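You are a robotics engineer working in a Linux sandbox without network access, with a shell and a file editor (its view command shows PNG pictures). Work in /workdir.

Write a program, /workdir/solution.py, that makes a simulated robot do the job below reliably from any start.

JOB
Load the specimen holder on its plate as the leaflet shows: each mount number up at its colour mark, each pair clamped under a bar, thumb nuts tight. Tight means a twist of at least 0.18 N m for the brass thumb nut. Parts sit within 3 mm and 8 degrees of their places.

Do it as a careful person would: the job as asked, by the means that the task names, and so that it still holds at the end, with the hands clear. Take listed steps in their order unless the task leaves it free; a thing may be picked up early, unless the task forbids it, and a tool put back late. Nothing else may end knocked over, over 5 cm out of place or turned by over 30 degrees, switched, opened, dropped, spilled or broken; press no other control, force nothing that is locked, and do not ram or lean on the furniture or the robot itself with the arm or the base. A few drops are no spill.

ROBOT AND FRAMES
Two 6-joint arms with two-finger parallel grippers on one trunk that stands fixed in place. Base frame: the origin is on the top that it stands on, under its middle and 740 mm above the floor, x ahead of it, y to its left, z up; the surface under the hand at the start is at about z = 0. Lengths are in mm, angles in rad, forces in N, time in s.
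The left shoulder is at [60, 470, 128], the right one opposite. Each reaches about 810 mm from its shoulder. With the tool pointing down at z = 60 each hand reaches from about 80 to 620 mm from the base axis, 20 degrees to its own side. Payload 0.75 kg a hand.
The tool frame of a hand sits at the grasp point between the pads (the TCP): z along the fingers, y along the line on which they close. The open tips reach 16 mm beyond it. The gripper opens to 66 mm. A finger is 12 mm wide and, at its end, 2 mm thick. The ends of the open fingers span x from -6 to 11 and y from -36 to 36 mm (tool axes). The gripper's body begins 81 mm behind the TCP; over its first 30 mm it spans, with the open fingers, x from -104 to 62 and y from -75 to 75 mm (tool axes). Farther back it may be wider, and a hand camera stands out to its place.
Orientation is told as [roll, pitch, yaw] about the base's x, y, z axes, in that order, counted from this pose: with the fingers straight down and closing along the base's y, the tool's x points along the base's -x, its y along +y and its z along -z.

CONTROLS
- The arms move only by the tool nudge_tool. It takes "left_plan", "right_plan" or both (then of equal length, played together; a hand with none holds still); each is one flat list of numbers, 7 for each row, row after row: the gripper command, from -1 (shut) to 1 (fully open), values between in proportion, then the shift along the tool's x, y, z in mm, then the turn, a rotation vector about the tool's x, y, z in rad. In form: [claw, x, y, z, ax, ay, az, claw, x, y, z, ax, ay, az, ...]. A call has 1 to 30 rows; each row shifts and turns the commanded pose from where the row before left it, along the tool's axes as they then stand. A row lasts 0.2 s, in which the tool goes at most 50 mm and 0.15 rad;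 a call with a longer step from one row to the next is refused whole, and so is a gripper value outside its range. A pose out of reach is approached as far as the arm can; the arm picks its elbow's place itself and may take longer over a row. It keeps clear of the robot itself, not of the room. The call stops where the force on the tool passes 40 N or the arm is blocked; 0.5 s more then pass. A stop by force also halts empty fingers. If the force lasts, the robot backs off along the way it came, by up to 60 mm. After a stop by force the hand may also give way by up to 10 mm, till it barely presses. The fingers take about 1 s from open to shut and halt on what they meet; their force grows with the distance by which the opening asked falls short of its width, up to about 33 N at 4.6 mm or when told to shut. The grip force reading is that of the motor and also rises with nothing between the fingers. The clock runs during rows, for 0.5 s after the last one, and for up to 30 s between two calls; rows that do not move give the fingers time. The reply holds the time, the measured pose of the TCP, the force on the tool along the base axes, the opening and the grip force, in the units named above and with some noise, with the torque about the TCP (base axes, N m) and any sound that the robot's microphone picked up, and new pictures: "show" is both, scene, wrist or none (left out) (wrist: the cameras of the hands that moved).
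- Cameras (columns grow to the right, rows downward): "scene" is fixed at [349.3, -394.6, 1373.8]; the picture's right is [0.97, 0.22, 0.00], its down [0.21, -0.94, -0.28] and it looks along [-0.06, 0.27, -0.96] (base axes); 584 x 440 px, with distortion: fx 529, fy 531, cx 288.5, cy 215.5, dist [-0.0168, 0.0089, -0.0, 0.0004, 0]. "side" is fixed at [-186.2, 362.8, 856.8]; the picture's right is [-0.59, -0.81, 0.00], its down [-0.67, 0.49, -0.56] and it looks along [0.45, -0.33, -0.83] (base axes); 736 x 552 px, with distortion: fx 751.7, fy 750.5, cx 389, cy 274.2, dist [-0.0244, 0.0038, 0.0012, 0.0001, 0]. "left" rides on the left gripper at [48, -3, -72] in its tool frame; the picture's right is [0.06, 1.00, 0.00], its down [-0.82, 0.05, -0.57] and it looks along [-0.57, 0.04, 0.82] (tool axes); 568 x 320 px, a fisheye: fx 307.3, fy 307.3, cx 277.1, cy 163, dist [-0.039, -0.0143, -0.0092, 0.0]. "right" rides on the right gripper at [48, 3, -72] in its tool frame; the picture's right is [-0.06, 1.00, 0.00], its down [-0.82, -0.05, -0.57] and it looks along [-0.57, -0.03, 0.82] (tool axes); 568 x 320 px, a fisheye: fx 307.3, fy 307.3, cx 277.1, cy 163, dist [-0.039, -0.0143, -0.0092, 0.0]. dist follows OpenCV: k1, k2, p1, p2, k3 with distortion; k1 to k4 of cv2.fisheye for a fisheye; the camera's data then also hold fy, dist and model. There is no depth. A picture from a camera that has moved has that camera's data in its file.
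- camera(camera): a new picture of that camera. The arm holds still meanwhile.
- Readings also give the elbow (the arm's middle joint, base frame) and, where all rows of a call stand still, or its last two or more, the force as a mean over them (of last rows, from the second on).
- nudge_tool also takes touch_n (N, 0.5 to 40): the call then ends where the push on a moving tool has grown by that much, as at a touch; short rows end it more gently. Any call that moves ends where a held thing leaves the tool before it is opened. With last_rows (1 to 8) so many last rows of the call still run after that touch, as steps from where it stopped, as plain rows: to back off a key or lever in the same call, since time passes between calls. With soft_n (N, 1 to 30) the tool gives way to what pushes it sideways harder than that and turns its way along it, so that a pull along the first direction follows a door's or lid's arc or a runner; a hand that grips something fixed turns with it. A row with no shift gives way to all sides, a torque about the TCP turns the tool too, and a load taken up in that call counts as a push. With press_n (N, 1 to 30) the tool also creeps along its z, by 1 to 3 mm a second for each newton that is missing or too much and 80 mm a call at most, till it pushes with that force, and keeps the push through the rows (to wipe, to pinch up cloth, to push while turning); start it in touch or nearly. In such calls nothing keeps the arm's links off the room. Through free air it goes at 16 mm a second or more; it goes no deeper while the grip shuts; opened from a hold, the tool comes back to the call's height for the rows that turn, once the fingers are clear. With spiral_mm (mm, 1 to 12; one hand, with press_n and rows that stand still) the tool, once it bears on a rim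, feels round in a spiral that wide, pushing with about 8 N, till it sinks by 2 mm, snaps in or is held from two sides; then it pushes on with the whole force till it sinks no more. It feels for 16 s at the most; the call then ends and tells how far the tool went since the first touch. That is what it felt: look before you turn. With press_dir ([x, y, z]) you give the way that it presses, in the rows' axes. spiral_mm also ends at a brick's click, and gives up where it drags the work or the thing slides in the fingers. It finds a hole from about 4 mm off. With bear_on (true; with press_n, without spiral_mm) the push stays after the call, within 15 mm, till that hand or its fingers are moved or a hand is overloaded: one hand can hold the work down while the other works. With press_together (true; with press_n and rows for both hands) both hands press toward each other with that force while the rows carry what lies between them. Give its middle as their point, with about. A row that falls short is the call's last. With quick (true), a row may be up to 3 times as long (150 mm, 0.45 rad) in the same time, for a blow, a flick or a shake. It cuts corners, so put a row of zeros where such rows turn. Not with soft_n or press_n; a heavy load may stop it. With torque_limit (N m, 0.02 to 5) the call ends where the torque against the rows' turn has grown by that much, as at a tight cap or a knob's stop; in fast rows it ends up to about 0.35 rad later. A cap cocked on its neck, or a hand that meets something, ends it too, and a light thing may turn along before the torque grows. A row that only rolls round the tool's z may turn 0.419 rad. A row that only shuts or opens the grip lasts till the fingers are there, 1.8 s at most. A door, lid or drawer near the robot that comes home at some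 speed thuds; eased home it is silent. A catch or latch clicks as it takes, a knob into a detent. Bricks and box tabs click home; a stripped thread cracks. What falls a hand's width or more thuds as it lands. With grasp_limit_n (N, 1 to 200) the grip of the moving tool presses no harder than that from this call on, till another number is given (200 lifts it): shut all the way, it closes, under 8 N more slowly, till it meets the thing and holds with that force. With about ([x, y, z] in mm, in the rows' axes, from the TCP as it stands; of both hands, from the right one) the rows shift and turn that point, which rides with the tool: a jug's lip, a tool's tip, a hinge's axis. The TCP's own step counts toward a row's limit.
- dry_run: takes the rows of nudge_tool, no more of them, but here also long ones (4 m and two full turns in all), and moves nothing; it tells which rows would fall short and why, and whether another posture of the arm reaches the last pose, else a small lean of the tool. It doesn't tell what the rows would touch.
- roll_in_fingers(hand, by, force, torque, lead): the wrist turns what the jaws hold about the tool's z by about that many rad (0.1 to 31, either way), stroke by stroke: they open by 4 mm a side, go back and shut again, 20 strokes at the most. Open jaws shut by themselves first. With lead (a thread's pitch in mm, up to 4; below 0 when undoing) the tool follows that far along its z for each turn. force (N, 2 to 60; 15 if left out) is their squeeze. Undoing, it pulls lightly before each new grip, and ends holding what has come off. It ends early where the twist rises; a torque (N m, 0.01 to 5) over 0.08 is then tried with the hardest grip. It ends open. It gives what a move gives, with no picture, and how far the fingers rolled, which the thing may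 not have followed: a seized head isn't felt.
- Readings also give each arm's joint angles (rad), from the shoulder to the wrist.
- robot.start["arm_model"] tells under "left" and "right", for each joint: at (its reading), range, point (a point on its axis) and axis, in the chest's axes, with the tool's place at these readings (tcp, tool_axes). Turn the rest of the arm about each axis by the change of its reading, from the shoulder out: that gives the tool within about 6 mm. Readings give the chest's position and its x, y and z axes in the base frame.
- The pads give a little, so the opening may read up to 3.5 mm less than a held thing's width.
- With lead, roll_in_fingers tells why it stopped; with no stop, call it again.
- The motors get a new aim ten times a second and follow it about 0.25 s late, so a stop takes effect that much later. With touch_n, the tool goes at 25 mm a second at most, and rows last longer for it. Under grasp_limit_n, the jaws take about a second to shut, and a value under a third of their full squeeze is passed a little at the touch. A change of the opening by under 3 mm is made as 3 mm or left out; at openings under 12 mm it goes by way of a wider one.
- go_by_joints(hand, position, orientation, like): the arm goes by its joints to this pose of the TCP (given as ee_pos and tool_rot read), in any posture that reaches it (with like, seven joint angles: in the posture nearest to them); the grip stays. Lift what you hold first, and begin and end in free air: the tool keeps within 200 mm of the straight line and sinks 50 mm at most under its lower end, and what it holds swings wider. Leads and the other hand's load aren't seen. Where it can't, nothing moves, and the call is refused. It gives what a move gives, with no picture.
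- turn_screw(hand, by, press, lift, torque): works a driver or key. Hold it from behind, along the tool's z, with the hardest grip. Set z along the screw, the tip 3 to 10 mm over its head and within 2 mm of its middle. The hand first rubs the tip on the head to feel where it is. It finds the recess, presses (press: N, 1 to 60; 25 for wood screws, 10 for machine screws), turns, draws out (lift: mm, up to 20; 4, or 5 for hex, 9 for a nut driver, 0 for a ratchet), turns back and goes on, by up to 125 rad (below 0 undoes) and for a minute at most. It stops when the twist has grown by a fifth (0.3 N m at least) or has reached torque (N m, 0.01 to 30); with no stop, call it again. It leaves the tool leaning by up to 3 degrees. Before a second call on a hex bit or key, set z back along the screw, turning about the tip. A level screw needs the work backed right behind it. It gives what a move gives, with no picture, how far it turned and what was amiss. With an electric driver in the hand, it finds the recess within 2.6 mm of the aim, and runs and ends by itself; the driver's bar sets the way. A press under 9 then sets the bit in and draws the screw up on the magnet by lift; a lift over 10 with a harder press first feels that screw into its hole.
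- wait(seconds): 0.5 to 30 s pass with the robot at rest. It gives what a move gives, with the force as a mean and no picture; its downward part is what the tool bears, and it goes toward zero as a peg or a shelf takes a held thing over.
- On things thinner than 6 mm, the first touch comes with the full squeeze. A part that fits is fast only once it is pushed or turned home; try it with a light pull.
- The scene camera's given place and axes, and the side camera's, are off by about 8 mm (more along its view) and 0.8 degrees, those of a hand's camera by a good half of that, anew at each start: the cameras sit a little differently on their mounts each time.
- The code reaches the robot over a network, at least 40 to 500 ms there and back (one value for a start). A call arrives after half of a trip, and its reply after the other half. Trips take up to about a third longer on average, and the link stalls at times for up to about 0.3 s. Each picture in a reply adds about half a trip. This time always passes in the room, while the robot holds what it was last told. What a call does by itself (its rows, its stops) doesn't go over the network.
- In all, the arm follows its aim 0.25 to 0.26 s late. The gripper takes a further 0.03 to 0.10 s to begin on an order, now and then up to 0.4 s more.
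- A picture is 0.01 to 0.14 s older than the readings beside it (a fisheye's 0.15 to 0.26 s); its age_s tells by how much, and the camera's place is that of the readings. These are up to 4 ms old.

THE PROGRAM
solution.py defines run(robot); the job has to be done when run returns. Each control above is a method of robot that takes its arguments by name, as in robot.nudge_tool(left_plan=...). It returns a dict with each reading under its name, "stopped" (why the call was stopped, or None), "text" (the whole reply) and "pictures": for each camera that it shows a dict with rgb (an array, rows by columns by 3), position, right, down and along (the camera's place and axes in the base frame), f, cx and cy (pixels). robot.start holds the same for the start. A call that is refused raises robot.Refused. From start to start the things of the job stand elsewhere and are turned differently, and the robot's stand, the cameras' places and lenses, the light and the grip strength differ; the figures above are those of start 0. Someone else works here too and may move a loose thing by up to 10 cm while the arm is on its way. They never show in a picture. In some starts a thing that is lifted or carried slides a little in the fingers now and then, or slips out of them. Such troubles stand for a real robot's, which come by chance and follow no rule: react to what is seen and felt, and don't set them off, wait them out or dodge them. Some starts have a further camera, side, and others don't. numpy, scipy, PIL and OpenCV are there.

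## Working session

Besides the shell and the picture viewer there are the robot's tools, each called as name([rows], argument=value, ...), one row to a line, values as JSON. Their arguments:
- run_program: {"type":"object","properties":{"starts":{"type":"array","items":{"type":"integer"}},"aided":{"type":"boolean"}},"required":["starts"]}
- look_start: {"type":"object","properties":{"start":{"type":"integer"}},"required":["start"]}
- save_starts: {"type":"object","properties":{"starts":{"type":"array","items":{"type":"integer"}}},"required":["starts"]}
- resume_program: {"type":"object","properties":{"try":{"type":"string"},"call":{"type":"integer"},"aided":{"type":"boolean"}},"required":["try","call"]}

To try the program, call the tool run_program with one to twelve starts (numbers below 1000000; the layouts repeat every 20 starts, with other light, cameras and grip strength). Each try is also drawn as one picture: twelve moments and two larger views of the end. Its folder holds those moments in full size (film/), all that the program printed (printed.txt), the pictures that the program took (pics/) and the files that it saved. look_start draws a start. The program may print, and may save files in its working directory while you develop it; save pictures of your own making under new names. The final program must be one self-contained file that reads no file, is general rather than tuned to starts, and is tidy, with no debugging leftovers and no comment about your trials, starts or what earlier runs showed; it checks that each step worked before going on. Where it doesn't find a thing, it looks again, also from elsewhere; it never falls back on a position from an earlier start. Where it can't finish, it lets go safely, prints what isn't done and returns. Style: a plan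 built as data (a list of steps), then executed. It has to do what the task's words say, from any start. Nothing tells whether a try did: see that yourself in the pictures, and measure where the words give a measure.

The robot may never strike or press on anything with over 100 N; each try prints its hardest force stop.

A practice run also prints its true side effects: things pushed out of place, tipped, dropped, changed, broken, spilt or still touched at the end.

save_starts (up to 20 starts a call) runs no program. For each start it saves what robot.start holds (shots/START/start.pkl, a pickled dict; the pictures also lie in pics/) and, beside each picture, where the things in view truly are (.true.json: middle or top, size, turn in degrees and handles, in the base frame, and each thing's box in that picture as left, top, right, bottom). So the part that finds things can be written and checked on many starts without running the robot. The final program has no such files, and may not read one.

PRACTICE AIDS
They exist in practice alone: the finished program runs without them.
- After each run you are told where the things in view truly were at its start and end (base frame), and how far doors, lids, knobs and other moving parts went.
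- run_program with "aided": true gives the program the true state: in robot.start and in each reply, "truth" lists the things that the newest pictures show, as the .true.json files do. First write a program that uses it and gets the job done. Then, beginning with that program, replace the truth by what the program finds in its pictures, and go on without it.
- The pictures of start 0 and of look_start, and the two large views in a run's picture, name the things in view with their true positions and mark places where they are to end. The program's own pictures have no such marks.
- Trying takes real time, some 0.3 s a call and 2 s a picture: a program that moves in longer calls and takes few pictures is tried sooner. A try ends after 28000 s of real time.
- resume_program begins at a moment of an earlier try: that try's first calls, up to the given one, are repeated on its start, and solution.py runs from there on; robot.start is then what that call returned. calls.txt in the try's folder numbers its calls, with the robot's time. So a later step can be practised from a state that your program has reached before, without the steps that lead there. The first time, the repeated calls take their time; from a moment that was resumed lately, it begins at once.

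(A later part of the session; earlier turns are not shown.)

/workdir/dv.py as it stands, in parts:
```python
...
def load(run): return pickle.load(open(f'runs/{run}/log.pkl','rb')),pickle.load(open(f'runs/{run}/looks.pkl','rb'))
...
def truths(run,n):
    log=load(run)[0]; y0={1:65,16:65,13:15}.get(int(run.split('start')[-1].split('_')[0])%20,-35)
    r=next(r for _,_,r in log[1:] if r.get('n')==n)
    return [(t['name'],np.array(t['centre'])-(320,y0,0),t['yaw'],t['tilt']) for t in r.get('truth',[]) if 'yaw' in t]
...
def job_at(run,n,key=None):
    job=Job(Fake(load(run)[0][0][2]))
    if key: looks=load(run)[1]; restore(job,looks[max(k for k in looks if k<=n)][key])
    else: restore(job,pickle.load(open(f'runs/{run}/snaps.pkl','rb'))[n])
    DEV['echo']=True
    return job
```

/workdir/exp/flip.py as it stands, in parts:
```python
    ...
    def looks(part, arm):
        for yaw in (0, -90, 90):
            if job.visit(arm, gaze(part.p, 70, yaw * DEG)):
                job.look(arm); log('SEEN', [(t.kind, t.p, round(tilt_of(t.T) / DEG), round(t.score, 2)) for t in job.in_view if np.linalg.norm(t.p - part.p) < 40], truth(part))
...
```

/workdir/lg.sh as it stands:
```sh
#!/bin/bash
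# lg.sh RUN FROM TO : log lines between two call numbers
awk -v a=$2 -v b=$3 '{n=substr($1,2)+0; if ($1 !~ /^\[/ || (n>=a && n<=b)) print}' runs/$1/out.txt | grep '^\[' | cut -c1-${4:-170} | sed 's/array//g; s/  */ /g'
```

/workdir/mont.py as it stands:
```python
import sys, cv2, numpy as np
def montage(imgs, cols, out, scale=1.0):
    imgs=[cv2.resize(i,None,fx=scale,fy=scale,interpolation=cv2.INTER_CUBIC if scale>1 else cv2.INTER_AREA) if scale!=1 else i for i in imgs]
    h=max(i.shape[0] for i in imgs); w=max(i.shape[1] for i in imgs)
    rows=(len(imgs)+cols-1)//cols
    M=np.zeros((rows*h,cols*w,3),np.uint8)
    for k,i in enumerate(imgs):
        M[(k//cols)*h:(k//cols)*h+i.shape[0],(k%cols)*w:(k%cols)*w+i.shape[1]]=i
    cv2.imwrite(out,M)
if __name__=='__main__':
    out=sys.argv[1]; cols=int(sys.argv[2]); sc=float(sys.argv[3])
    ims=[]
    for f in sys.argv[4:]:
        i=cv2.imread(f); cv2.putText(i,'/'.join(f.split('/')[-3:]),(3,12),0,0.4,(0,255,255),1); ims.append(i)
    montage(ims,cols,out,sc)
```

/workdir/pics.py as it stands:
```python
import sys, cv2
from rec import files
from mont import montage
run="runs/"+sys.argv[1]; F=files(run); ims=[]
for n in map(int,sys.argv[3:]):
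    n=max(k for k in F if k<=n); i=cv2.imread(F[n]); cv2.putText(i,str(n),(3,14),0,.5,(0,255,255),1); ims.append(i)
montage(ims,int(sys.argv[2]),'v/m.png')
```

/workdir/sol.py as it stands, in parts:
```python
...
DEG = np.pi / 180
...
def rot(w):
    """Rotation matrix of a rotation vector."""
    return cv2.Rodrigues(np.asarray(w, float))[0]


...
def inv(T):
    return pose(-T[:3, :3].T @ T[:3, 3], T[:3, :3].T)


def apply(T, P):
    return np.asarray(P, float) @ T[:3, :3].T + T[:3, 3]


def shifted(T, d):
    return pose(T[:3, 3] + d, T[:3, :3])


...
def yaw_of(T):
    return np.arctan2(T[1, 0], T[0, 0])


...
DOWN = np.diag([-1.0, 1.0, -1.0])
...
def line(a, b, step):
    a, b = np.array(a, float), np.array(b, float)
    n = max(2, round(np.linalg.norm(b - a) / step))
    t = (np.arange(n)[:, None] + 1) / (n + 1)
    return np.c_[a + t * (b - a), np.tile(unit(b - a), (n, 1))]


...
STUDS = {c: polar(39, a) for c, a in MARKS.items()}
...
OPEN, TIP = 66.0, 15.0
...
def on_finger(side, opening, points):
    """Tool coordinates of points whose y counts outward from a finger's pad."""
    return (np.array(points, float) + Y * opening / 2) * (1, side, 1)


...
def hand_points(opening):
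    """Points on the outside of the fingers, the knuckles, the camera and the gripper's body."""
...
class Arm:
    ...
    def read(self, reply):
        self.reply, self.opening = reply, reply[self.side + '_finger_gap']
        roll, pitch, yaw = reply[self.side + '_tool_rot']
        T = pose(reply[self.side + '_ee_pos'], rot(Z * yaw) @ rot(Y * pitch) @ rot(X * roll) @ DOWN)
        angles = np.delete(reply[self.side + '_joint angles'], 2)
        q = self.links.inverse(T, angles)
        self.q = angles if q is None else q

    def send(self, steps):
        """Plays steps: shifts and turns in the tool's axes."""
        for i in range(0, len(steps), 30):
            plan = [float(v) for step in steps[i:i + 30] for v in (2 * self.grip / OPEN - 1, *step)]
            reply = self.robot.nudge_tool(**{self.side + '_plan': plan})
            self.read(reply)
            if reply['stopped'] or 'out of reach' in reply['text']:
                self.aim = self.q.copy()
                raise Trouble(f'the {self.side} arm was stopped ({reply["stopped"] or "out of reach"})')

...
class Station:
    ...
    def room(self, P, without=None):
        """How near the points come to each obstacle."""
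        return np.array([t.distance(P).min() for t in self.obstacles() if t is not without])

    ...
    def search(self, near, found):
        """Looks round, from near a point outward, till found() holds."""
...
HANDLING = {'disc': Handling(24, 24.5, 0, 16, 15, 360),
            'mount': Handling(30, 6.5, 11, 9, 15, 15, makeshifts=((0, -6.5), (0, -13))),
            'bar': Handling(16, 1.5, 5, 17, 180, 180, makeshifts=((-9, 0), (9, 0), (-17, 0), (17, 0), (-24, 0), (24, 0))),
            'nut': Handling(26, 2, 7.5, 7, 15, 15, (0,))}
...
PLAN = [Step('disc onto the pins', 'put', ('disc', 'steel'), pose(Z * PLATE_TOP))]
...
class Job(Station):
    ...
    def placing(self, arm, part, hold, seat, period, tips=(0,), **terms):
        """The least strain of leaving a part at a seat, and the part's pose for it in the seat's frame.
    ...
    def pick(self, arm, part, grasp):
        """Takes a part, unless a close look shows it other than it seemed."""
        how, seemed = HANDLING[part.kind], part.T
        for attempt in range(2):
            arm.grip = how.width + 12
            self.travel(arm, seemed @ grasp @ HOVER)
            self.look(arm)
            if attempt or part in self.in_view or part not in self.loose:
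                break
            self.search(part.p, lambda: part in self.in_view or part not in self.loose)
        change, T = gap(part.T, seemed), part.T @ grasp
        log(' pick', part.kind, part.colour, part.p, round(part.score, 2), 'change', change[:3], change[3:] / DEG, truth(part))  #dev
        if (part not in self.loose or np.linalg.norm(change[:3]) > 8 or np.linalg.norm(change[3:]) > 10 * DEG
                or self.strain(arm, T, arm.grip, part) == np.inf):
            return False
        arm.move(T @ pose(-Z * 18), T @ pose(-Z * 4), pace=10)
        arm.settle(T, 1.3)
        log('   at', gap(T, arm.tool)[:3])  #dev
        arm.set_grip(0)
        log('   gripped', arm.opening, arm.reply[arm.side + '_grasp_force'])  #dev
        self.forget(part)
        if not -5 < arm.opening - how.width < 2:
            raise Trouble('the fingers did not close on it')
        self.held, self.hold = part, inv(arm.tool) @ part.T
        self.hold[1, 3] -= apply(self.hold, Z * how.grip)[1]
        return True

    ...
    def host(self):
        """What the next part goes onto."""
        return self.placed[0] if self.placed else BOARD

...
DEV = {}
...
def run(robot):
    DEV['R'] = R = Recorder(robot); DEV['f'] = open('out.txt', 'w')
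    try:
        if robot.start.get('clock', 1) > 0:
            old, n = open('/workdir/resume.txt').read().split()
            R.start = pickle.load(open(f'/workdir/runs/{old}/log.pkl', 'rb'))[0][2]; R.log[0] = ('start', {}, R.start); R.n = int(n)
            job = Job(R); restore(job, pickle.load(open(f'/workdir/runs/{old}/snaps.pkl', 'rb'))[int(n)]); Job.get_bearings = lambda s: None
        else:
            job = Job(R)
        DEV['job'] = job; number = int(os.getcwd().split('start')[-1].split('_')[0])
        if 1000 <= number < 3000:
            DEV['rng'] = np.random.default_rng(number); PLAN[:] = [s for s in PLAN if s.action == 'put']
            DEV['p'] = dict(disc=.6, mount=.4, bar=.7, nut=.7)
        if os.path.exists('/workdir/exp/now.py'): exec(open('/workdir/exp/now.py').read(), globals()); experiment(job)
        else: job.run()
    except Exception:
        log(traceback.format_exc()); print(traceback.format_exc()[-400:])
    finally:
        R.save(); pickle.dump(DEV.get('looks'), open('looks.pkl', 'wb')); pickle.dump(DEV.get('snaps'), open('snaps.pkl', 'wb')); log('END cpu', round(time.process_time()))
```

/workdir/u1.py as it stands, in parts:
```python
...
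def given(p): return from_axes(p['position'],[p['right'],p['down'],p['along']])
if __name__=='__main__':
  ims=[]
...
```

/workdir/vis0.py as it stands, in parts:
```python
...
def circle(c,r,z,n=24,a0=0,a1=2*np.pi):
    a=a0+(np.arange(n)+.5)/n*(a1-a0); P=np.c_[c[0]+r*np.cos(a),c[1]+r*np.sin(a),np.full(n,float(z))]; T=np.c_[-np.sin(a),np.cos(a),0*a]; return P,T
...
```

```bash
cd /workdir && cat > sumry.py <<'EOF'
import sys,re,glob
for d in sorted(glob.glob('runs/%s_start*'%sys.argv[1]),key=lambda s:int(s.split('start')[1])):
    L=open(d+'/out.txt').read().split('\n'); peaks=[]; tr=[]; searches=0
    for l in L:
        if 'STEP nut tight' in l: peaks.append([])
        m=re.search(r'wrench \[([^\]]*)\]',l)
        if m: peaks[-1].append(max(map(float,m.group(1).split())))
    print(d[5:],'looks',sum(' look ' in l for l in L),'chooses',sum('choose' in l for l in L),'troubles',sum('TROUBLE' in l for l in L),'wiggles',sum('wiggled' in l for l in L),[' '.join('%.2f'%p for p in q) for q in peaks],L[-2].split('END')[-1])
EOF
python sumry.py 030; grep -n "TROUBLE" runs/030_start*/out.txt | sed 's/the [a-z]* arm was stopped (stopped in//; s/: the held thing.*one)//; s/array//g; s/  */ /g' | cut -c1-200
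```

```text
030_start16 looks 104 chooses 19 troubles 2 wiggles 2 ['0.30 0.31 0.29', '0.28 0.27 0.23', '0.30 0.33 0.32']  cpu 97
030_start19 looks 81 chooses 19 troubles 5 wiggles 4 ['0.23 0.20 0.21 0.22', '0.23 0.19 0.22 0.20 0.22', '0.24 0.16 0.16 0.16 0.18 0.20 0.22 0.21']  cpu 71
030_start20 looks 85 chooses 18 troubles 1 wiggles 3 ['0.35 0.37 0.20 0.17 0.21 0.20 0.19 0.18', '0.31 0.28 0.27', '0.18 0.26 0.27 0.31']  cpu 67
030_start21 looks 96 chooses 19 troubles 2 wiggles 8 ['0.30 0.31 0.24', '0.32 0.29 0.33', '0.26 0.27 0.28']  cpu 82
030_start22 looks 77 chooses 17 troubles 3 wiggles 3 ['0.31 0.35 0.17 0.29', '0.32 0.19 0.26 0.26', '0.30 0.25 0.21']  cpu 55
030_start24 looks 74 chooses 14 troubles 0 wiggles 1 ['0.18 0.24 0.28 0.26', '0.34 0.18 0.15 0.15 0.20 0.18 0.16 0.22', '0.29 0.31 0.32']  cpu 51
030_start25 looks 73 chooses 14 troubles 0 wiggles 1 ['0.31 0.19 0.32 0.18 0.18 0.24', '0.31 0.26 0.20 0.21', '0.25 0.31 0.31']  cpu 57
030_start26 looks 76 chooses 15 troubles 1 wiggles 1 ['0.30 0.25 0.31', '0.27 0.22 0.23', '0.24 0.32 0.37']  cpu 50
030_start27 looks 73 chooses 14 troubles 0 wiggles 0 ['0.24 0.25 0.25', '0.23 0.24 0.24', '0.19 0.24 0.26 0.27']  cpu 49
030_start28 looks 75 chooses 15 troubles 0 wiggles 1 ['0.35 0.29 0.27', '0.38 0.27 0.25', '0.32 0.34 0.35']  cpu 52
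runs/030_start16/out.txt:395:[425 796] TROUBLE row 15 (right hand) None
runs/030_start16/out.txt:442:[468 904] TROUBLE row 11 (right hand) None
runs/030_start19/out.txt:244:[180 330] TROUBLE row 7 (left hand) None
runs/030_start19/out.txt:277:[205 382] TROUBLE row 5 (left hand) None
runs/030_start19/out.txt:289:[215 408] TROUBLE row 24 (left hand) None
runs/030_start19/out.txt:362:[275 540] TROUBLE row 6 (right hand) None
runs/030_start19/out.txt:496:[647 983] TROUBLE row 6 (right hand) None
runs/030_start20/out.txt:415:[477 786] TROUBLE row 11 (right hand) None
runs/030_start21/out.txt:208:[156 307] TROUBLE the hand has no room at its seat None
runs/030_start21/out.txt:276:[209 408] TROUBLE row 19 (left hand) None
runs/030_start22/out.txt:135:[102 200] TROUBLE row 13 (right hand) None
runs/030_start22/out.txt:337:[252 466] TROUBLE row 12 (right hand) None
runs/030_start22/out.txt:349:[262 483] TROUBLE row 6 (right hand) None
runs/030_start26/out.txt:264:[191 339] TROUBLE row 6 (left hand) None
```

View /workdir/runs/030_start19/film.png

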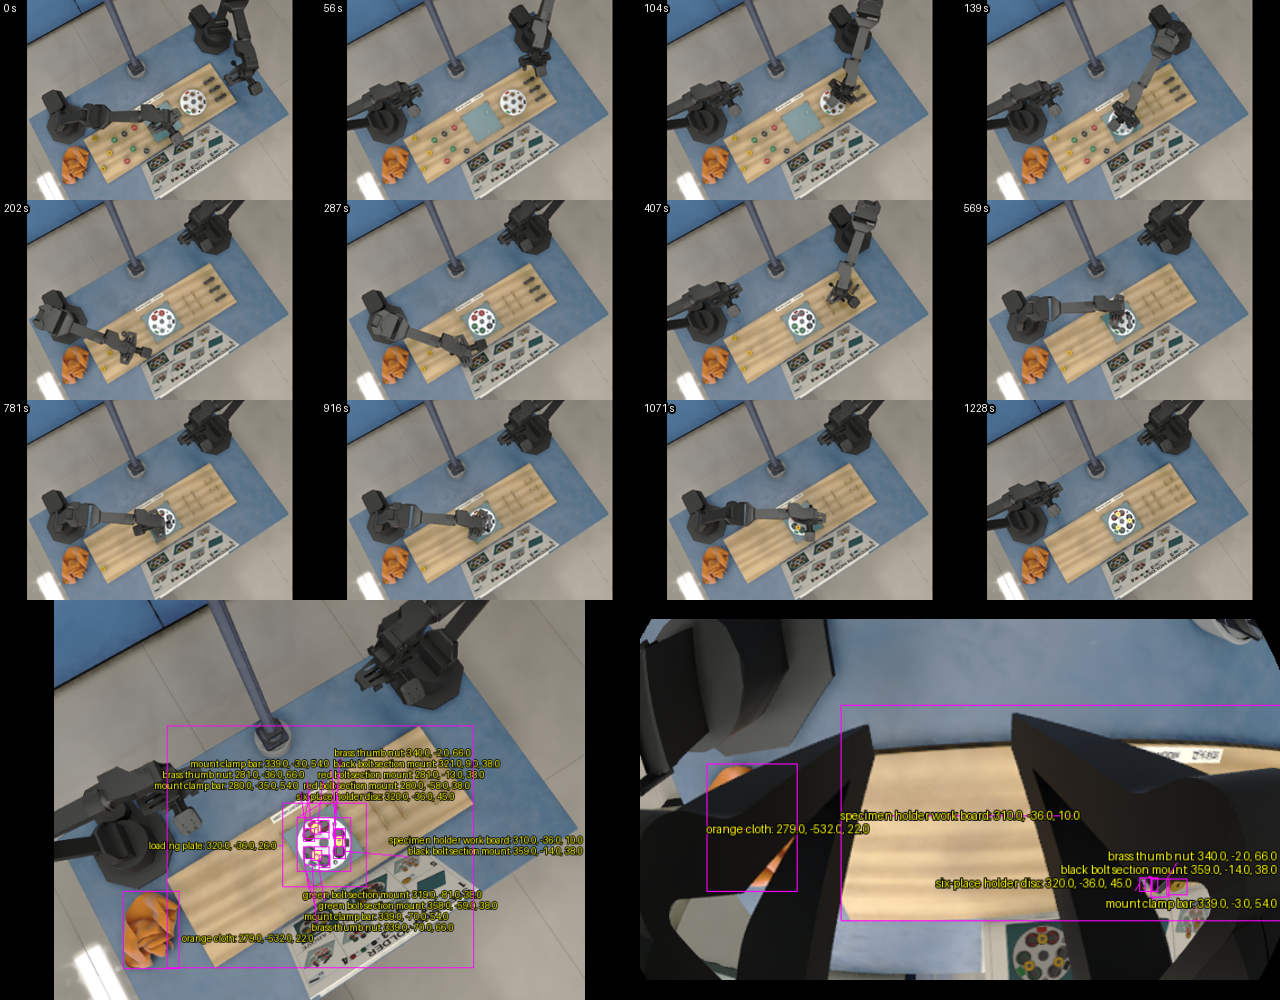

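```bash
cd /workdir && awk '/STEP nut tight over the black/{f=1} f' runs/030_start19/out.txt | grep -v "crossed\|look\|host\|regrip" | sed 's/array//g; s/  */ /g' | cut -c1-190 | tail -32; awk '/STEP nut tight over the green/{f=1} /STEP nut onto the stud over the black/{f=0} f' runs/030_start24/out.txt | grep -v "crossed\|look\|host\|regrip" | sed 's/array//g; s/  */ /g' | cut -c1-190 | tail -22
```

```text
[667 1021] STEP nut tight over the black pair
[667 1021] MARK
[690 1054] run down 2.79 -0.01 0.037 [0.1, -0.8, -1.2] 24.6 26.1
[690 1054] 5.2 ('true', ([19., 32., 72.]), 76.0, 1)
[710 1073] run down 2.79 -0.05 0.035 [1.1, 3.3, -1.9] 24.4 25.8
[710 1073] 4.3 ('true', ([19., 32., 71.]), 117.0, 0)
[728 1091] run down 2.79 -0.01 0.03 [0.8, 0.3, 6.4] 24.8 25.7
[728 1091] 3.4 ('true', ([19., 32., 69.]), 158.0, 0)
[746 1109] run down 2.79 -0.01 0.03 [2.6, 5.7, 1.2] 24.6 25.8
[746 1109] 2.5 ('true', ([19., 32., 68.]), -163.0, 0)
[764 1127] run down 2.79 -0.0 0.029 [0.3, -1.5, -1.3] 24.8 25.6
[764 1127] 1.6 ('true', ([19., 32., 67.]), -121.0, 0)
[783 1145] run down 2.52 0.16 0.03 [-2.1, -3.8, -0.8] 24.8 25.9
[783 1145] 0.8 ('true', ([19., 32., 68.]), -63.0, 1)
[796 1159] wrench [0.07 0.14 0.14 0.17 0.19 0.24 0.23 0.19] [ 0.02 -0.71 -0.1 ] [-2.5, -2.4, 0.4] 24.4
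[796 1159] 0.0 ('true', ([20., 33., 66.]), -74.0, 0)
[803 1166] wrench [0.16 0.15 0.11] [-1.46 -0.65 -0.09] [1.7, 2.3, -0.3] 24.6
[803 1166] 0.0 ('true', ([20., 33., 66.]), -75.0, 0)
[814 1176] wrench [0.16 0.16 0.14 0.05] [ 0.1 -0.28 0.22] [1.6, 1.9, 3.1] 24.4
[814 1176] 0.0 ('true', ([19., 33., 66.]), -75.0, 0)
[822 1183] wrench [0.16 0.13 0.1 ] [-0.72 -0.33 -0.12] [5.1, 6.2, 1.4] 24.6
[822 1183] 0.0 ('true', ([19., 33., 66.]), -75.0, 0)
[830 1191] wrench [0.18 0.15 0.15] [-1.13 -0.64 -0.2 ] [2.4, 4.1, -0.7] 24.8
[830 1191] 0.0 ('true', ([19., 33., 66.]), -76.0, 0)
[839 1199] wrench [0.2 0.18 0.17] [-0.15 -0.62 -0.01] [-2.5, -2.8, 0.6] 24.8
[839 1199] 0.0 ('true', ([20., 33., 66.]), -76.0, 0)
[847 1207] wrench [0.22 0.18 0.12] [-0.98 -0.24 -0.02] [0.8, 3.5, -0.5] 24.8
[847 1207] 0.0 ('true', ([20., 33., 66.]), -77.0, 0)
[854 1213] wrench [0.21 0.2 0.15] [-0.28 -0.57 0.09] [1.0, 1.5, 0.3] 24.8
[854 1213] 0.0 ('true', ([20., 33., 66.]), -77.0, 0)
[857 1216] sits nut 67 0.89 [ 0.55 -0.02 1.1 ] [ 1.31 1.57 -0.02] ('true', ([20., 33., 66.]), -77.0, 0)
[859 1228] END cpu 71
[504 800] 2.5 ('true', ([ 19., -34., 68.]), 62.0, 0)
[522 820] run down 2.79 0.0 0.028 [3.8, 5.4, 0.2] 24.6 33.0
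[522 820] 1.6 ('true', ([ 18., -35., 67.]), 102.0, 0)
[539 839] run down 1.63 0.19 0.028 [-1.7, -4.3, -0.1] 25.0 33.1
[539 839] 0.8 ('true', ([ 18., -34., 67.]), -147.0, 0)
[553 854] wrench [0.26 0.26 0.31 0.33 0.33 0.33 0.34 0.27 0.28] [-1.56 -1.19 0.22] [0.3, 0.4, 3.4] 24.6
[553 854] 0.0 ('true', ([ 18., -35., 66.]), -157.0, 0)
[564 866] wrench [0.18 0.1 0.14] [-0.48 -0.44 -0.27] [1.2, 2.9, 0.2] 24.6
[564 866] 0.0 ('true', ([ 18., -35., 66.]), -158.0, 0)
[572 874] wrench [0.15 0.1 0.1 ] [-0.82 -0.37 -0.11] [3.2, 4.2, -0.4] 24.6
[572 874] 0.0 ('true', ([ 18., -35., 66.]), -158.0, 0)
[580 882] wrench [0.15 0.1 0.11] [ 0.16 -0.59 -0.01] [-1.0, -2.3, 0.4] 24.6
[580 882] 0.0 ('true', ([ 18., -35., 66.]), -158.0, 0)
[587 889] wrench [0.2 0.12 0.16] [-0.2 -0.3 -0.19] [1.0, 1.5, 0.9] 24.6
[587 889] 0.0 ('true', ([ 18., -35., 66.]), -159.0, 0)
[594 896] wrench [0.18 0.14 0.11] [-0.75 -0.76 0.1 ] [0.5, 1.0, 1.4] 24.6
[594 896] 0.0 ('true', ([ 18., -35., 66.]), -159.0, 0)
[603 906] wrench [0.16 0.13 0.1 ] [-0.16 -0.39 0.01] [-0.9, -2.5, -0.2] 24.6
[603 906] 0.0 ('true', ([ 18., -35., 66.]), -160.0, 0)
[610 913] wrench [0.22 0.13 0.07] [-0.44 -0.3 -0.07] [1.4, 3.3, -1.3] 24.6
[610 913] 0.0 ('true', ([ 18., -35., 66.]), -160.0, 0)
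[613 916] sits nut 66 0.84 [0.7 0.3 1.05] [-0.19 0.7 -0.05] ('true', ([ 18., -35., 66.]), -160.0, 0)
```

```bash
cd /workdir && cat > tq.py <<'EOF'
from u1 import *
import sys,re
def curves(d):
    log=pickle.load(open(d+'/log.pkl','rb')); L=open(d+'/out.txt').read().split('\n')
    steps=[(int(l[1:].split()[0]),l) for l in L if 'STEP' in l or 'END' in l]
    y0={1:65,16:65,13:15}.get(int(d.split('start')[-1])%20,-35)
    for (a,l),(b,_) in zip(steps,steps[1:]):
        if 'nut tight' not in l: continue
        c=l.split()[-2]; p=STUDS[c][:2]+(320,y0); rows=[]
        for name,kw,r in log[1:]:
            if name=='nudge_tool' and a<r.get('n',0)<=b:
                side=[k for k in kw if k.endswith('_plan')][0][:-5]
                t=[t for t in r.get('truth',[]) if 'nut' in t['name'] and np.linalg.norm(np.array(t['centre'][:2])-p)<6]
                ro,pi,ya=r[side+'_tool_rot']; z=(rot(Z*ya)@rot(Y*pi)@rot(X*ro)@DOWN)[:,2]
                if t and kw[side+'_plan'][0]==-1: rows.append((t[0]['yaw'],-z@r[side+'_torque'],r[side+'_grasp_force']))
        rows=np.array(rows); ang=-np.unwrap(rows[:,0]*DEG)/DEG
        yield c,ang-ang[-1],rows[:,1],rows[:,2]
if __name__=='__main__':
    im=np.full((1000,1200,3),255,np.uint8); i=0
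    for d in sorted(glob.glob('runs/%s_start*'%sys.argv[1])):
        for c,ang,tw,g in curves(d):
            if i>=30: break
            x0,y0=(i%6)*200,(i//6)*200; i+=1
            P=lambda a,t:(int(x0+190+a*3.5),int(y0+180-t*400))
            for t in (0,.1,.2,.3): cv2.line(im,P(-52,t),P(0,t),(200,200,200))
            for a in range(-50,1,10): cv2.line(im,P(a,0),P(a,.35),(225,225,225))
            for a,t in zip(ang,tw):
                if a>-52: cv2.circle(im,P(a,t),2,(200,0,0),-1)
            cv2.putText(im,'%s %s %.0fN'%(d.split('start')[1],c,np.median(g)),(x0+5,y0+15),0,.45,(0,0,0))
    cv2.imwrite('v/m.png',im)
EOF
python tq.py 030
```

```text
(no output)
```

View /workdir/v/m.png

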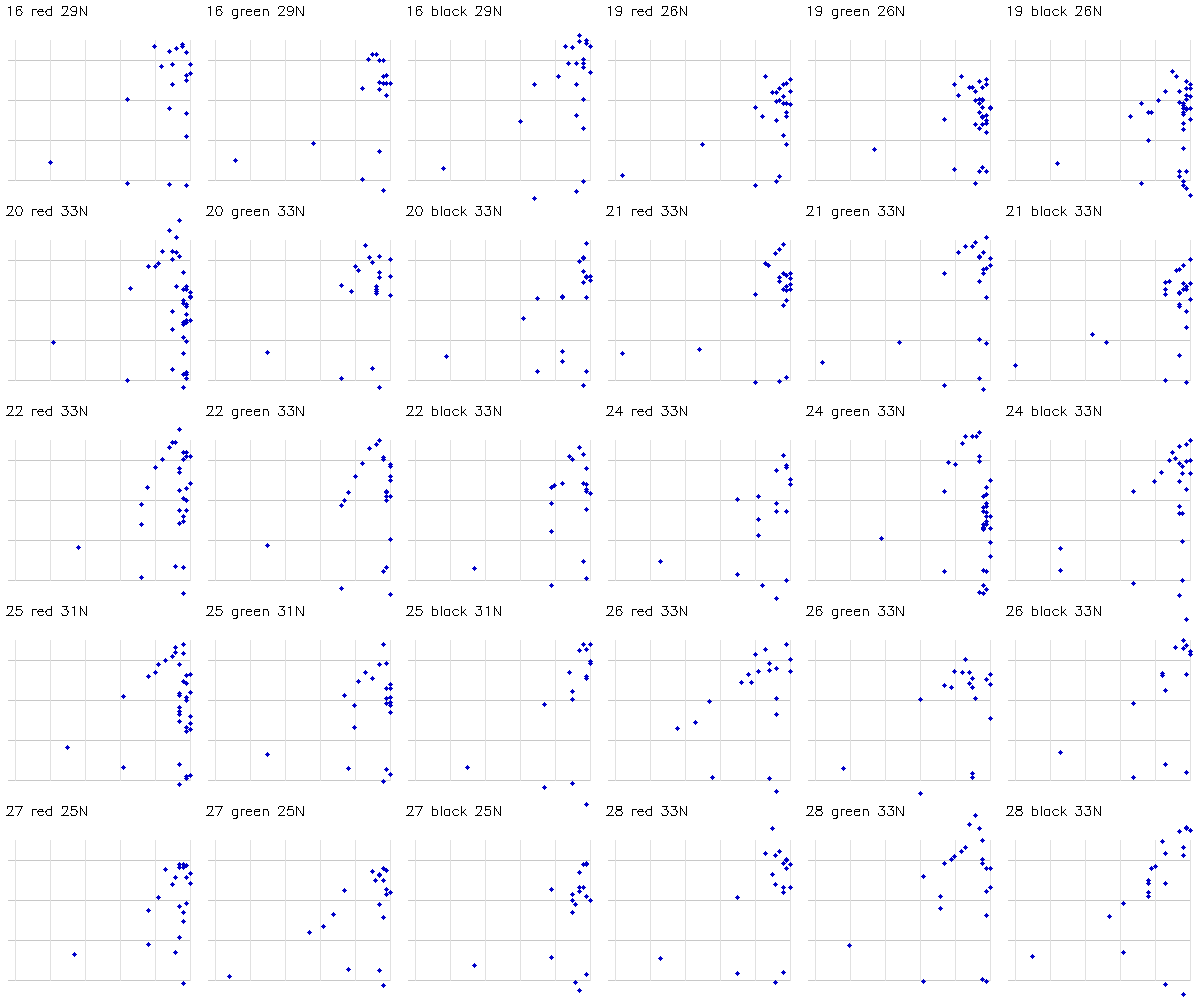

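```bash
cd /workdir && ./lg.sh 030_start21 140 178 | grep -v "look \|crossed\|lower\|host"; echo; ./lg.sh 030_start16 415 490 | grep -v "look \|crossed\|lower\|host\|loose\|held \|  at \| at \["
```

```text
[140 270] loose [ 0.23 0.28 -0.44] [-0.05 0.74 0.04] ('true-hold', ([ 0.61, 0.05, -0.54]), 1)
[140 270] held [0.78, 0.74] [ 0.07 0.33 -0.18] [-0.11 0.59 0.08] at [ 1.71 0.34 16.37]
[142 272] loose [ 0.15 0.04 -0.19] [-0.11 0.05 0.09] ('true-hold', ([-0.37, -0.01, -0.17]), 0)
[142 272] held [0.86, 0.81] [ 0.11 0.05 -0.1 ] [-0.12 0.05 0.1 ] at [ 1.82 0.39 16.27]
[149 284] wiggled 2 [-1. -1.76 7.33] [-2.2, 1.7, 8.4]
[150 288] wiggled 3.5 [-0.96 -2.08 7.3 ] [-2.6, 0.3, 8.9]
[151 292] wiggled 5 [-0.33 -3.25 7.13] [-2.0, -2.1, 5.3]
[153 297] wiggled 2 [ 0.46 -3.53 6.6 ] [-4.7, 3.5, 18.7]
[154 301] wiggled 3.5 [ 0.84 -4.11 6.07] [-4.5, 3.1, 15.7]
[155 305] wiggled 5 [ 1.21 -4.82 5.61] [-3.1, 0.3, 14.6]
[156 307] TROUBLE the hand has no room at its seat None
[160 316] loose [ 0.83 -0.14 -1.15] [ 0.93 1.09 -0.83] ('true-hold', ([ 0.69, -0.39, -1.29]), 1)
[160 316] held [0.84, 0.89] [ 0.83 -0.14 -1.15] [ 0.93 1.09 -0.83] at [ 2.65 0.25 15.12]
[163 321] set down [-110.69 -0.21 22.79] 0 ('true', ([-111., -1., 23.]), -68.0, 1)
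[166 324] STEP black mount 1 into its pocket
[166 324] MARK
[166 324] choose left [-111.31 -0.27 22.98] 0 hand 0 lean 0 False
[168 330] pick mount black [-111.6 -0.64 23.02] 0.89 change [-0.29 -0.36 0.04] [ 0. -0. -0.] ('true', ([-111., -1., 23.]), -68.0, 0)
[170 334] at [ 0.36 -0.74 0.44]
[171 335] gripped 28.4 33.0
[173 339] loose [-0.33 0.12 0.41] [-0.1 1.25 0. ] ('true-hold', ([-0.4 , -0.06, 0.98]), 1)
[173 339] held [0.95, 0.89] [-0.27 0.1 0.21] [-0.08 1.16 -0. ] at [-0.79 0.11 17.37]
[176 342] loose [-0.1 0.05 0.33] [-0.01 0.13 -0.01] ('true-hold', ([-0.5 , -0.35, 0.56]), 1)
[176 342] held [0.82, 0.76] [0. 0.04 0.15] [-0. 0.19 -0. ] at [-0.79 0.15 17.53]

[415 771] wrench [0.14 0.08 0.22 0.29 0.26 0.24] [-1.2 -0.56 0.12] [0.6, -2.3, 3.3] 24.4
[415 771] 0.0 ('true', ([-39., 1., 66.]), 126.0, 0)
[418 776] sits nut 68 0.92 [ 0.01 -0.67 1.06] [ 1.48 -0.63 -0.6 ] ('true', ([-39., 1., 66.]), 126.0, 0)
[418 776] STEP nut onto the stud over the green pair
[418 776] MARK
[418 776] choose right [ 9.52 -379.19 19.49] 0 hand 0 lean 0 [-111. -100. 19.5]
[421 786] pick nut brass [ 9.22 -379.02 19.63] 0.82 change [-0.3 0.18 0.14] [-0. -0. -0.] ('true', ([ 9., -379., 20.]), 37.0, 0)
[424 792] gripped 24.6 28.7
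[427 800] STEP nut onto the stud over the green pair
[427 800] MARK
[429 804] found nut brass [ -48.07 -246.13 19.51] 0 0.88
[438 831] found nut brass [ -48.08 -246.07 19.53] 0 0.89
[442 840] found nut brass [ -47.83 -245.87 19.5 ] 0 0.89
[462 888] found nut brass [ 121.53 -415.44 12.91] 90 0.72
[462 888] choose right [ -47.83 -245.87 19.5 ] 0 hand 0 lean 0 [-111. -100. 19.5]
[464 895] pick nut brass [ -47.84 -245.76 19.57] 0.87 change [-0.01 0.11 0.07] [ 0. -0. 1.23] ('true', ([ -48., -246., 20.]), 56.0, 0)
[467 900] gripped 24.8 28.7
[470 907] STEP nut onto the stud over the green pair
[470 907] MARK
[472 912] found nut brass [ -73.82 -183.33 19.51] 0 0.82
[472 912] choose right [ -73.82 -183.33 19.51] 0 hand 0 lean 0 [-111. -100. 19.5]
[474 918] pick nut brass [ -73.95 -182.83 19.56] 0.82 change [-0.12 0.5 0.05] [ 0. -0. 0.53] ('true', ([ -74., -183., 20.]), 55.0, 0)
[477 923] gripped 24.6 29.1
[482 931] set down [-111.25 -98.78 19.78] 0 ('true', ([-111., -99., 20.]), 70.0, 1)
[485 936] choose left [-111.7 -98.69 19.58] 0 hand 0 lean 0 False
[488 948] pick nut brass [-111.16 -99.04 19.52] 0.9 change [ 0.55 -0.35 -0.06] [-0. -0. -1.14] ('true', ([-111., -99., 20.]), 70.0, 0)
```

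```bash
cd /workdir && ./lg.sh 030_start21 128 156 | grep -v "crossed\|loose"; python pics.py 030_start21 2 137 140 142 160
```

```text
[128 241] lower -4 [0.78 1.21 4.93] [ 0.56 -0.52 0.07] [-2.5, -4.2, 11.8]
[129 245] wiggled 2 [ 1.34 1.01 -1.57] [0.7, 1.1, 5.6]
[132 249] look right 108 0.96 [-0.75 -0.14 -0.26] [ 0.07 -0.12 0.06]
[132 249] host 189 0.95 [ 0.82 -0.21 0.83] [-0.24 0.13 0.26]
[132 249] sits mount 34 0.78 [ 0.29 0. -0.2 ] [0.58 0.07 0.67] ('true', ([ 40., -22., 38.]), 83.0, 0)
[132 249] STEP black mount 1 into its pocket
[132 249] MARK
[132 249] choose left [ 46.65 -151.39 22.94] 0 hand 20 lean 20 False
[135 261] look left 37 1.0 [ 0.09 -0.95 -0.3 ] [0.02 0.01 0.1 ]
[135 261] pick mount black [ 46.37 -151.24 23.02] 0.93 change [-0.29 0.15 0.08] [ 0. 0. -1.] ('true', ([ 46., -151., 23.]), -108.0, 0)
[137 264] at [-0.73 0.54 -0.84]
[138 266] gripped 28.4 32.6
[140 270] held [0.78, 0.74] [ 0.07 0.33 -0.18] [-0.11 0.59 0.08] at [ 1.71 0.34 16.37]
[140 270] look left 98 0.97 [ 1.39 -0.03 -0.88] [-0.04 0.34 0.12]
[140 270] host 182 0.96 [-0.27 0.9 1.19] [0.04 0.11 0.3 ]
[142 272] held [0.86, 0.81] [ 0.11 0.05 -0.1 ] [-0.12 0.05 0.1 ] at [ 1.82 0.39 16.27]
[142 272] look left 84 0.81 [-1.64 0.09 1.74] [ 0.37 -0.23 0.32]
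[142 272] host 168 0.96 [-0.22 1.1 0.93] [ 0.05 -0.02 0.34]
[143 274] lower 17 [ 0.13 -0.09 17.88] [0.05 0.13 0.11] [-0.1, -0.9, 1.3]
[144 275] lower 14.5 [ 0.65 -1.45 15.71] [-0.48 -0.14 0.27] [0.9, -1.6, 4.3]
[145 276] lower 12.5 [ 0.62 -1.44 15.44] [-0.38 -0.28 0.39] [1.0, -2.3, 5.7]
[146 277] lower 11.5 [-0.15 -1.3 14.52] [-0.32 -0.08 0.27] [1.5, -2.3, 5.7]
[147 278] lower 11 [-1.74 -0.71 8.43] [ 0.31 0.04 -0.39] [0.2, -1.7, 0.9]
[148 280] lower 4 [-1.34 -1.48 7.66] [ 0.01 -0.32 -0.6 ] [-2.2, 2.1, 9.3]
[149 284] wiggled 2 [-1. -1.76 7.33] [-2.2, 1.7, 8.4]
[150 288] wiggled 3.5 [-0.96 -2.08 7.3 ] [-2.6, 0.3, 8.9]
[151 292] wiggled 5 [-0.33 -3.25 7.13] [-2.0, -2.1, 5.3]
[152 293] lower -4 [-0.08 -3.3 6.96] [-0.85 -0.23 0.52] [-5.7, 5.1, 18.1]
[153 297] wiggled 2 [ 0.46 -3.53 6.6 ] [-4.7, 3.5, 18.7]
[154 301] wiggled 3.5 [ 0.84 -4.11 6.07] [-4.5, 3.1, 15.7]
[155 305] wiggled 5 [ 1.21 -4.82 5.61] [-3.1, 0.3, 14.6]
[156 307] TROUBLE the hand has no room at its seat None
```

View /workdir/v/m.png

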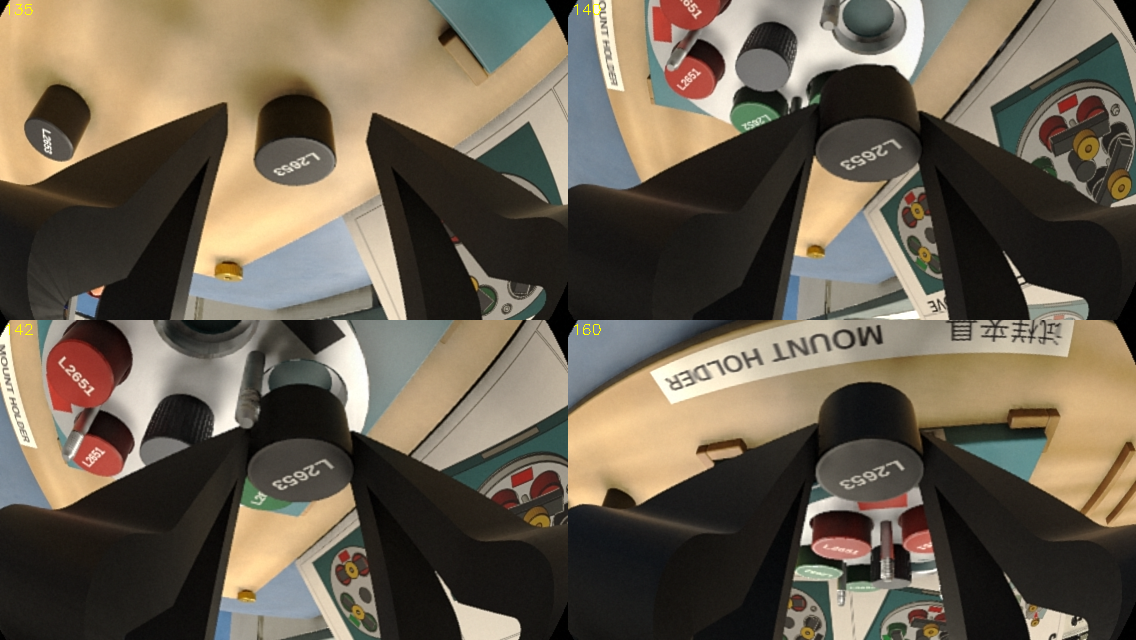

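```bash
cd /workdir && cat > n5.py <<'EOF'
from dv import *
import re
def dense(opening):
    finger=[(x,y,TIP+1-s) for s in np.arange(0,41,1.) for x in np.linspace(-3-.36*s,9+.2*s,15) for y in (0,2.5+.45*s)]
    return np.vstack([on_finger(side,opening,finger) for side in (-1,1)])
for run in sorted(glob.glob('runs/030*')):
    run=run[5:]; log,looks=load(run); out=[]
    L=open(f'runs/{run}/out.txt').read().split('\n')
    marks=[(int(l[1:].split()[0]),l.split('STEP ')[1]) for l in L if 'STEP' in l]
    for (a,name),(b,_) in zip(marks,marks[1:]):
        if 'mount' not in name and 'bar' not in name: continue
        ns=[n for n in looks if a<n<=b and looks[n]['held']]
        if not ns: continue
        job=job_at(run,ns[-1],'after'); DEV['echo']=False; arm=job.arms[looks[ns[-1]]['side']]; step=next(s for s in PLAN if s.name==name)
        seat=job.host().T@step.seat; part=job.held; how=HANDLING[part.kind]
        if np.linalg.norm((part.p-seat[:3,3])[:2])>10: continue
        st,off=job.placing(arm,part,job.hold,seat,how.turns)
        if off is None: continue
        T=seat@off@inv(job.hold)
        wig=sum('wiggled' in l and a<int(l[1:].split()[0])<=b for l in L)
        out.append('%.1f/%.1f%s'%(job.room(apply(T,hand_points(how.width+8)),part).min(),job.room(apply(T,dense(how.width+8)),part).min(),'w'*wig))
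    print(run[4:],*out)
EOF
python n5.py
```

```text
start16 5.9/5.5w 3.8/3.4w 3.6/2.8 0.9/0.9 5.0/4.5 1.9/1.9 3.8/3.8 3.4/3.4 4.0/4.0
start19 4.1/4.1 3.5/3.5 6.3/6.3 3.7/3.0 3.8/3.3 2.4/2.3 3.4/3.4 3.3/3.3 1.6/1.5
start20 3.5/3.1 3.5/3.5 3.4/2.6 4.0/3.2 2.7/2.6 3.2/3.2 4.3/4.0w 3.9/3.9 3.6/3.6
start21 3.9/3.9 4.0/4.0 3.0/2.5 2.1/2.1w 3.3/2.9 3.8/3.8 3.5/3.5 4.2/4.0 3.2/3.2
start22 3.6/3.1 3.0/3.0 3.1/2.4 3.8/3.8 2.7/2.7 3.7/3.5 3.7/3.5www 3.3/3.3 3.6/3.6
start24 4.1/4.1 4.8/4.8 3.3/2.9 2.9/2.6 3.8/3.1 1.8/0.8 4.1/4.1 3.4/3.3 4.1/4.1
start25 3.6/3.1 3.5/3.5 3.5/2.9 3.2/2.6 3.1/2.7 3.7/3.1 3.5/3.5 3.2/3.2 3.5/3.5
start26 3.9/3.2 4.2/4.2 4.3/3.8 3.2/2.8 2.9/2.4 2.7/1.7 4.0/3.8 4.8/4.8 2.8/2.8
start27 3.7/2.9 2.7/2.7 3.4/2.7 3.2/2.9 3.6/2.9 3.1/3.1 4.3/4.1 5.0/5.0 3.7/3.7
start28 3.2/2.9 3.1/3.1 3.5/2.7 3.5/2.8 3.2/3.0 3.6/3.3 3.6/3.6 3.4/3.4 3.9/3.9
```

```bash
cd /workdir && cat > n6.py <<'EOF'
from dv import *
def dense(opening):
    finger=[(x,y,TIP+1-s) for s in np.arange(0,41,1.) for x in np.linspace(-3-.36*s,9+.2*s,15) for y in (0,2.5+.45*s)]
    return np.vstack([on_finger(side,opening,finger) for side in (-1,1)])
run='030_start21'; job=job_at(run,142,'after'); arm=job.arms['left']; step=PLAN[5]; part=job.held; how=HANDLING['mount']
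seat=job.host().T@step.seat; st,off=job.placing(arm,part,job.hold,seat,how.turns); T=seat@off@inv(job.hold)
print(step.name,seat[:3,3],st,yaw_of(T)/DEG, yaw_of(arm.tool)/DEG, job.hold)
for h in (20,17,14,11,8,4,0):
    Th=shifted(T,Z*h); print(h,[round(job.room(apply(Th,f(o)),part).min(),1) for o in (38,30) for f in (hand_points,dense)])
for n in range(142,157): print(n,[(t[1],t[3]) for t in truths(run,n) if 'black bolt' in t[0] and t[1][1]>0],[t[1] for t in truths(run,n) if 'disc' in t[0]])
EOF
python n6.py
```

```text
Traceback (most recent call last):
  File "/workdir/n6.py", line 6, in <module>
    seat=job.host().T@step.seat; st,off=job.placing(arm,part,job.hold,seat,how.turns); T=seat@off@inv(job.hold)
                                                                                         ~~~~^~~~
ValueError: matmul: Input operand 1 does not have enough dimensions (has 0, gufunc core with signature (n?,k),(k,m?)->(n?,m?) requires 1)
```

```bash
cd /workdir && sed -i 's/^seat=.*/seat=job.host().T@step.seat; st=0; T=shifted(arm.tool,seat[:3,3]-apply(arm.tool,job.hold[:3,3])); print(arm.stretch(T),arm.stretch(shifted(T,Z*45)),arm.joints_for(T,.99),job.room(apply(T,hand_points(38)),part))/' n6.py && python n6.py
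```

```text
0.7127035911281528 0.7356996507021716 [ 0.82  0.34  1.75  0.3   0.74 -0.61] [ 35.53  11.53  30.87  75.65 229.18  -0.47  27.93  45.92  42.9   24.67 197.19 191.78 210.67 186.08 295.19 317.06 311.1 ]
black mount 1 into its pocket [39.12 22.49 38.  ] 0 105.72172121697277 105.72172121697277 [[-0.48  0.81 -0.35  1.82]
 [ 0.86  0.51 -0.01  0.39]
 [ 0.17 -0.31 -0.94 16.27]
 [ 0.    0.    0.    1.  ]]
20 [2.0, 1.9, 1.3, 0.6]
17 [1.5, 0.9, -0.2, -0.7]
14 [0.5, 0.5, -0.3, -1.7]
11 [0.5, 0.4, -2.5, -2.5]
8 [0.5, 0.4, -2.5, -2.5]
4 [0.5, 0.4, -2.5, -2.5]
0 [-0.5, -0.5, -2.5, -2.5]
142 [(array([38., 24., 60.]), 0)] [array([ 0.,  0., 45.])]
143 [(array([38., 24., 57.]), 1)] [array([ 0.,  0., 45.])]
144 [(array([39., 22., 55.]), 1)] [array([ 0.,  0., 45.])]
145 [(array([39., 22., 55.]), 1)] [array([ 0.,  0., 45.])]
146 [(array([38., 22., 53.]), 1)] [array([ 0.,  0., 45.])]
147 [(array([36., 23., 47.]), 0)] [array([ 0.,  0., 45.])]
148 [(array([37., 22., 47.]), 1)] [array([ 1.,  0., 45.])]
149 [(array([37., 22., 46.]), 1)] [array([ 1.,  0., 45.])]
150 [(array([38., 22., 46.]), 1)] [array([ 1.,  0., 45.])]
151 [(array([38., 21., 46.]), 1)] [array([ 0.,  0., 45.])]
152 [(array([38., 21., 46.]), 1)] [array([ 1.,  0., 45.])]
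153 [(array([39., 20., 46.]), 2)] [array([ 1.,  0., 45.])]
154 [(array([39., 20., 46.]), 2)] [array([ 1.,  0., 45.])]
155 [(array([39., 20., 46.]), 2)] [array([ 1.,  0., 45.])]
156 [(array([39., 22., 59.]), 1)] [array([ 1.,  0., 45.])]
```

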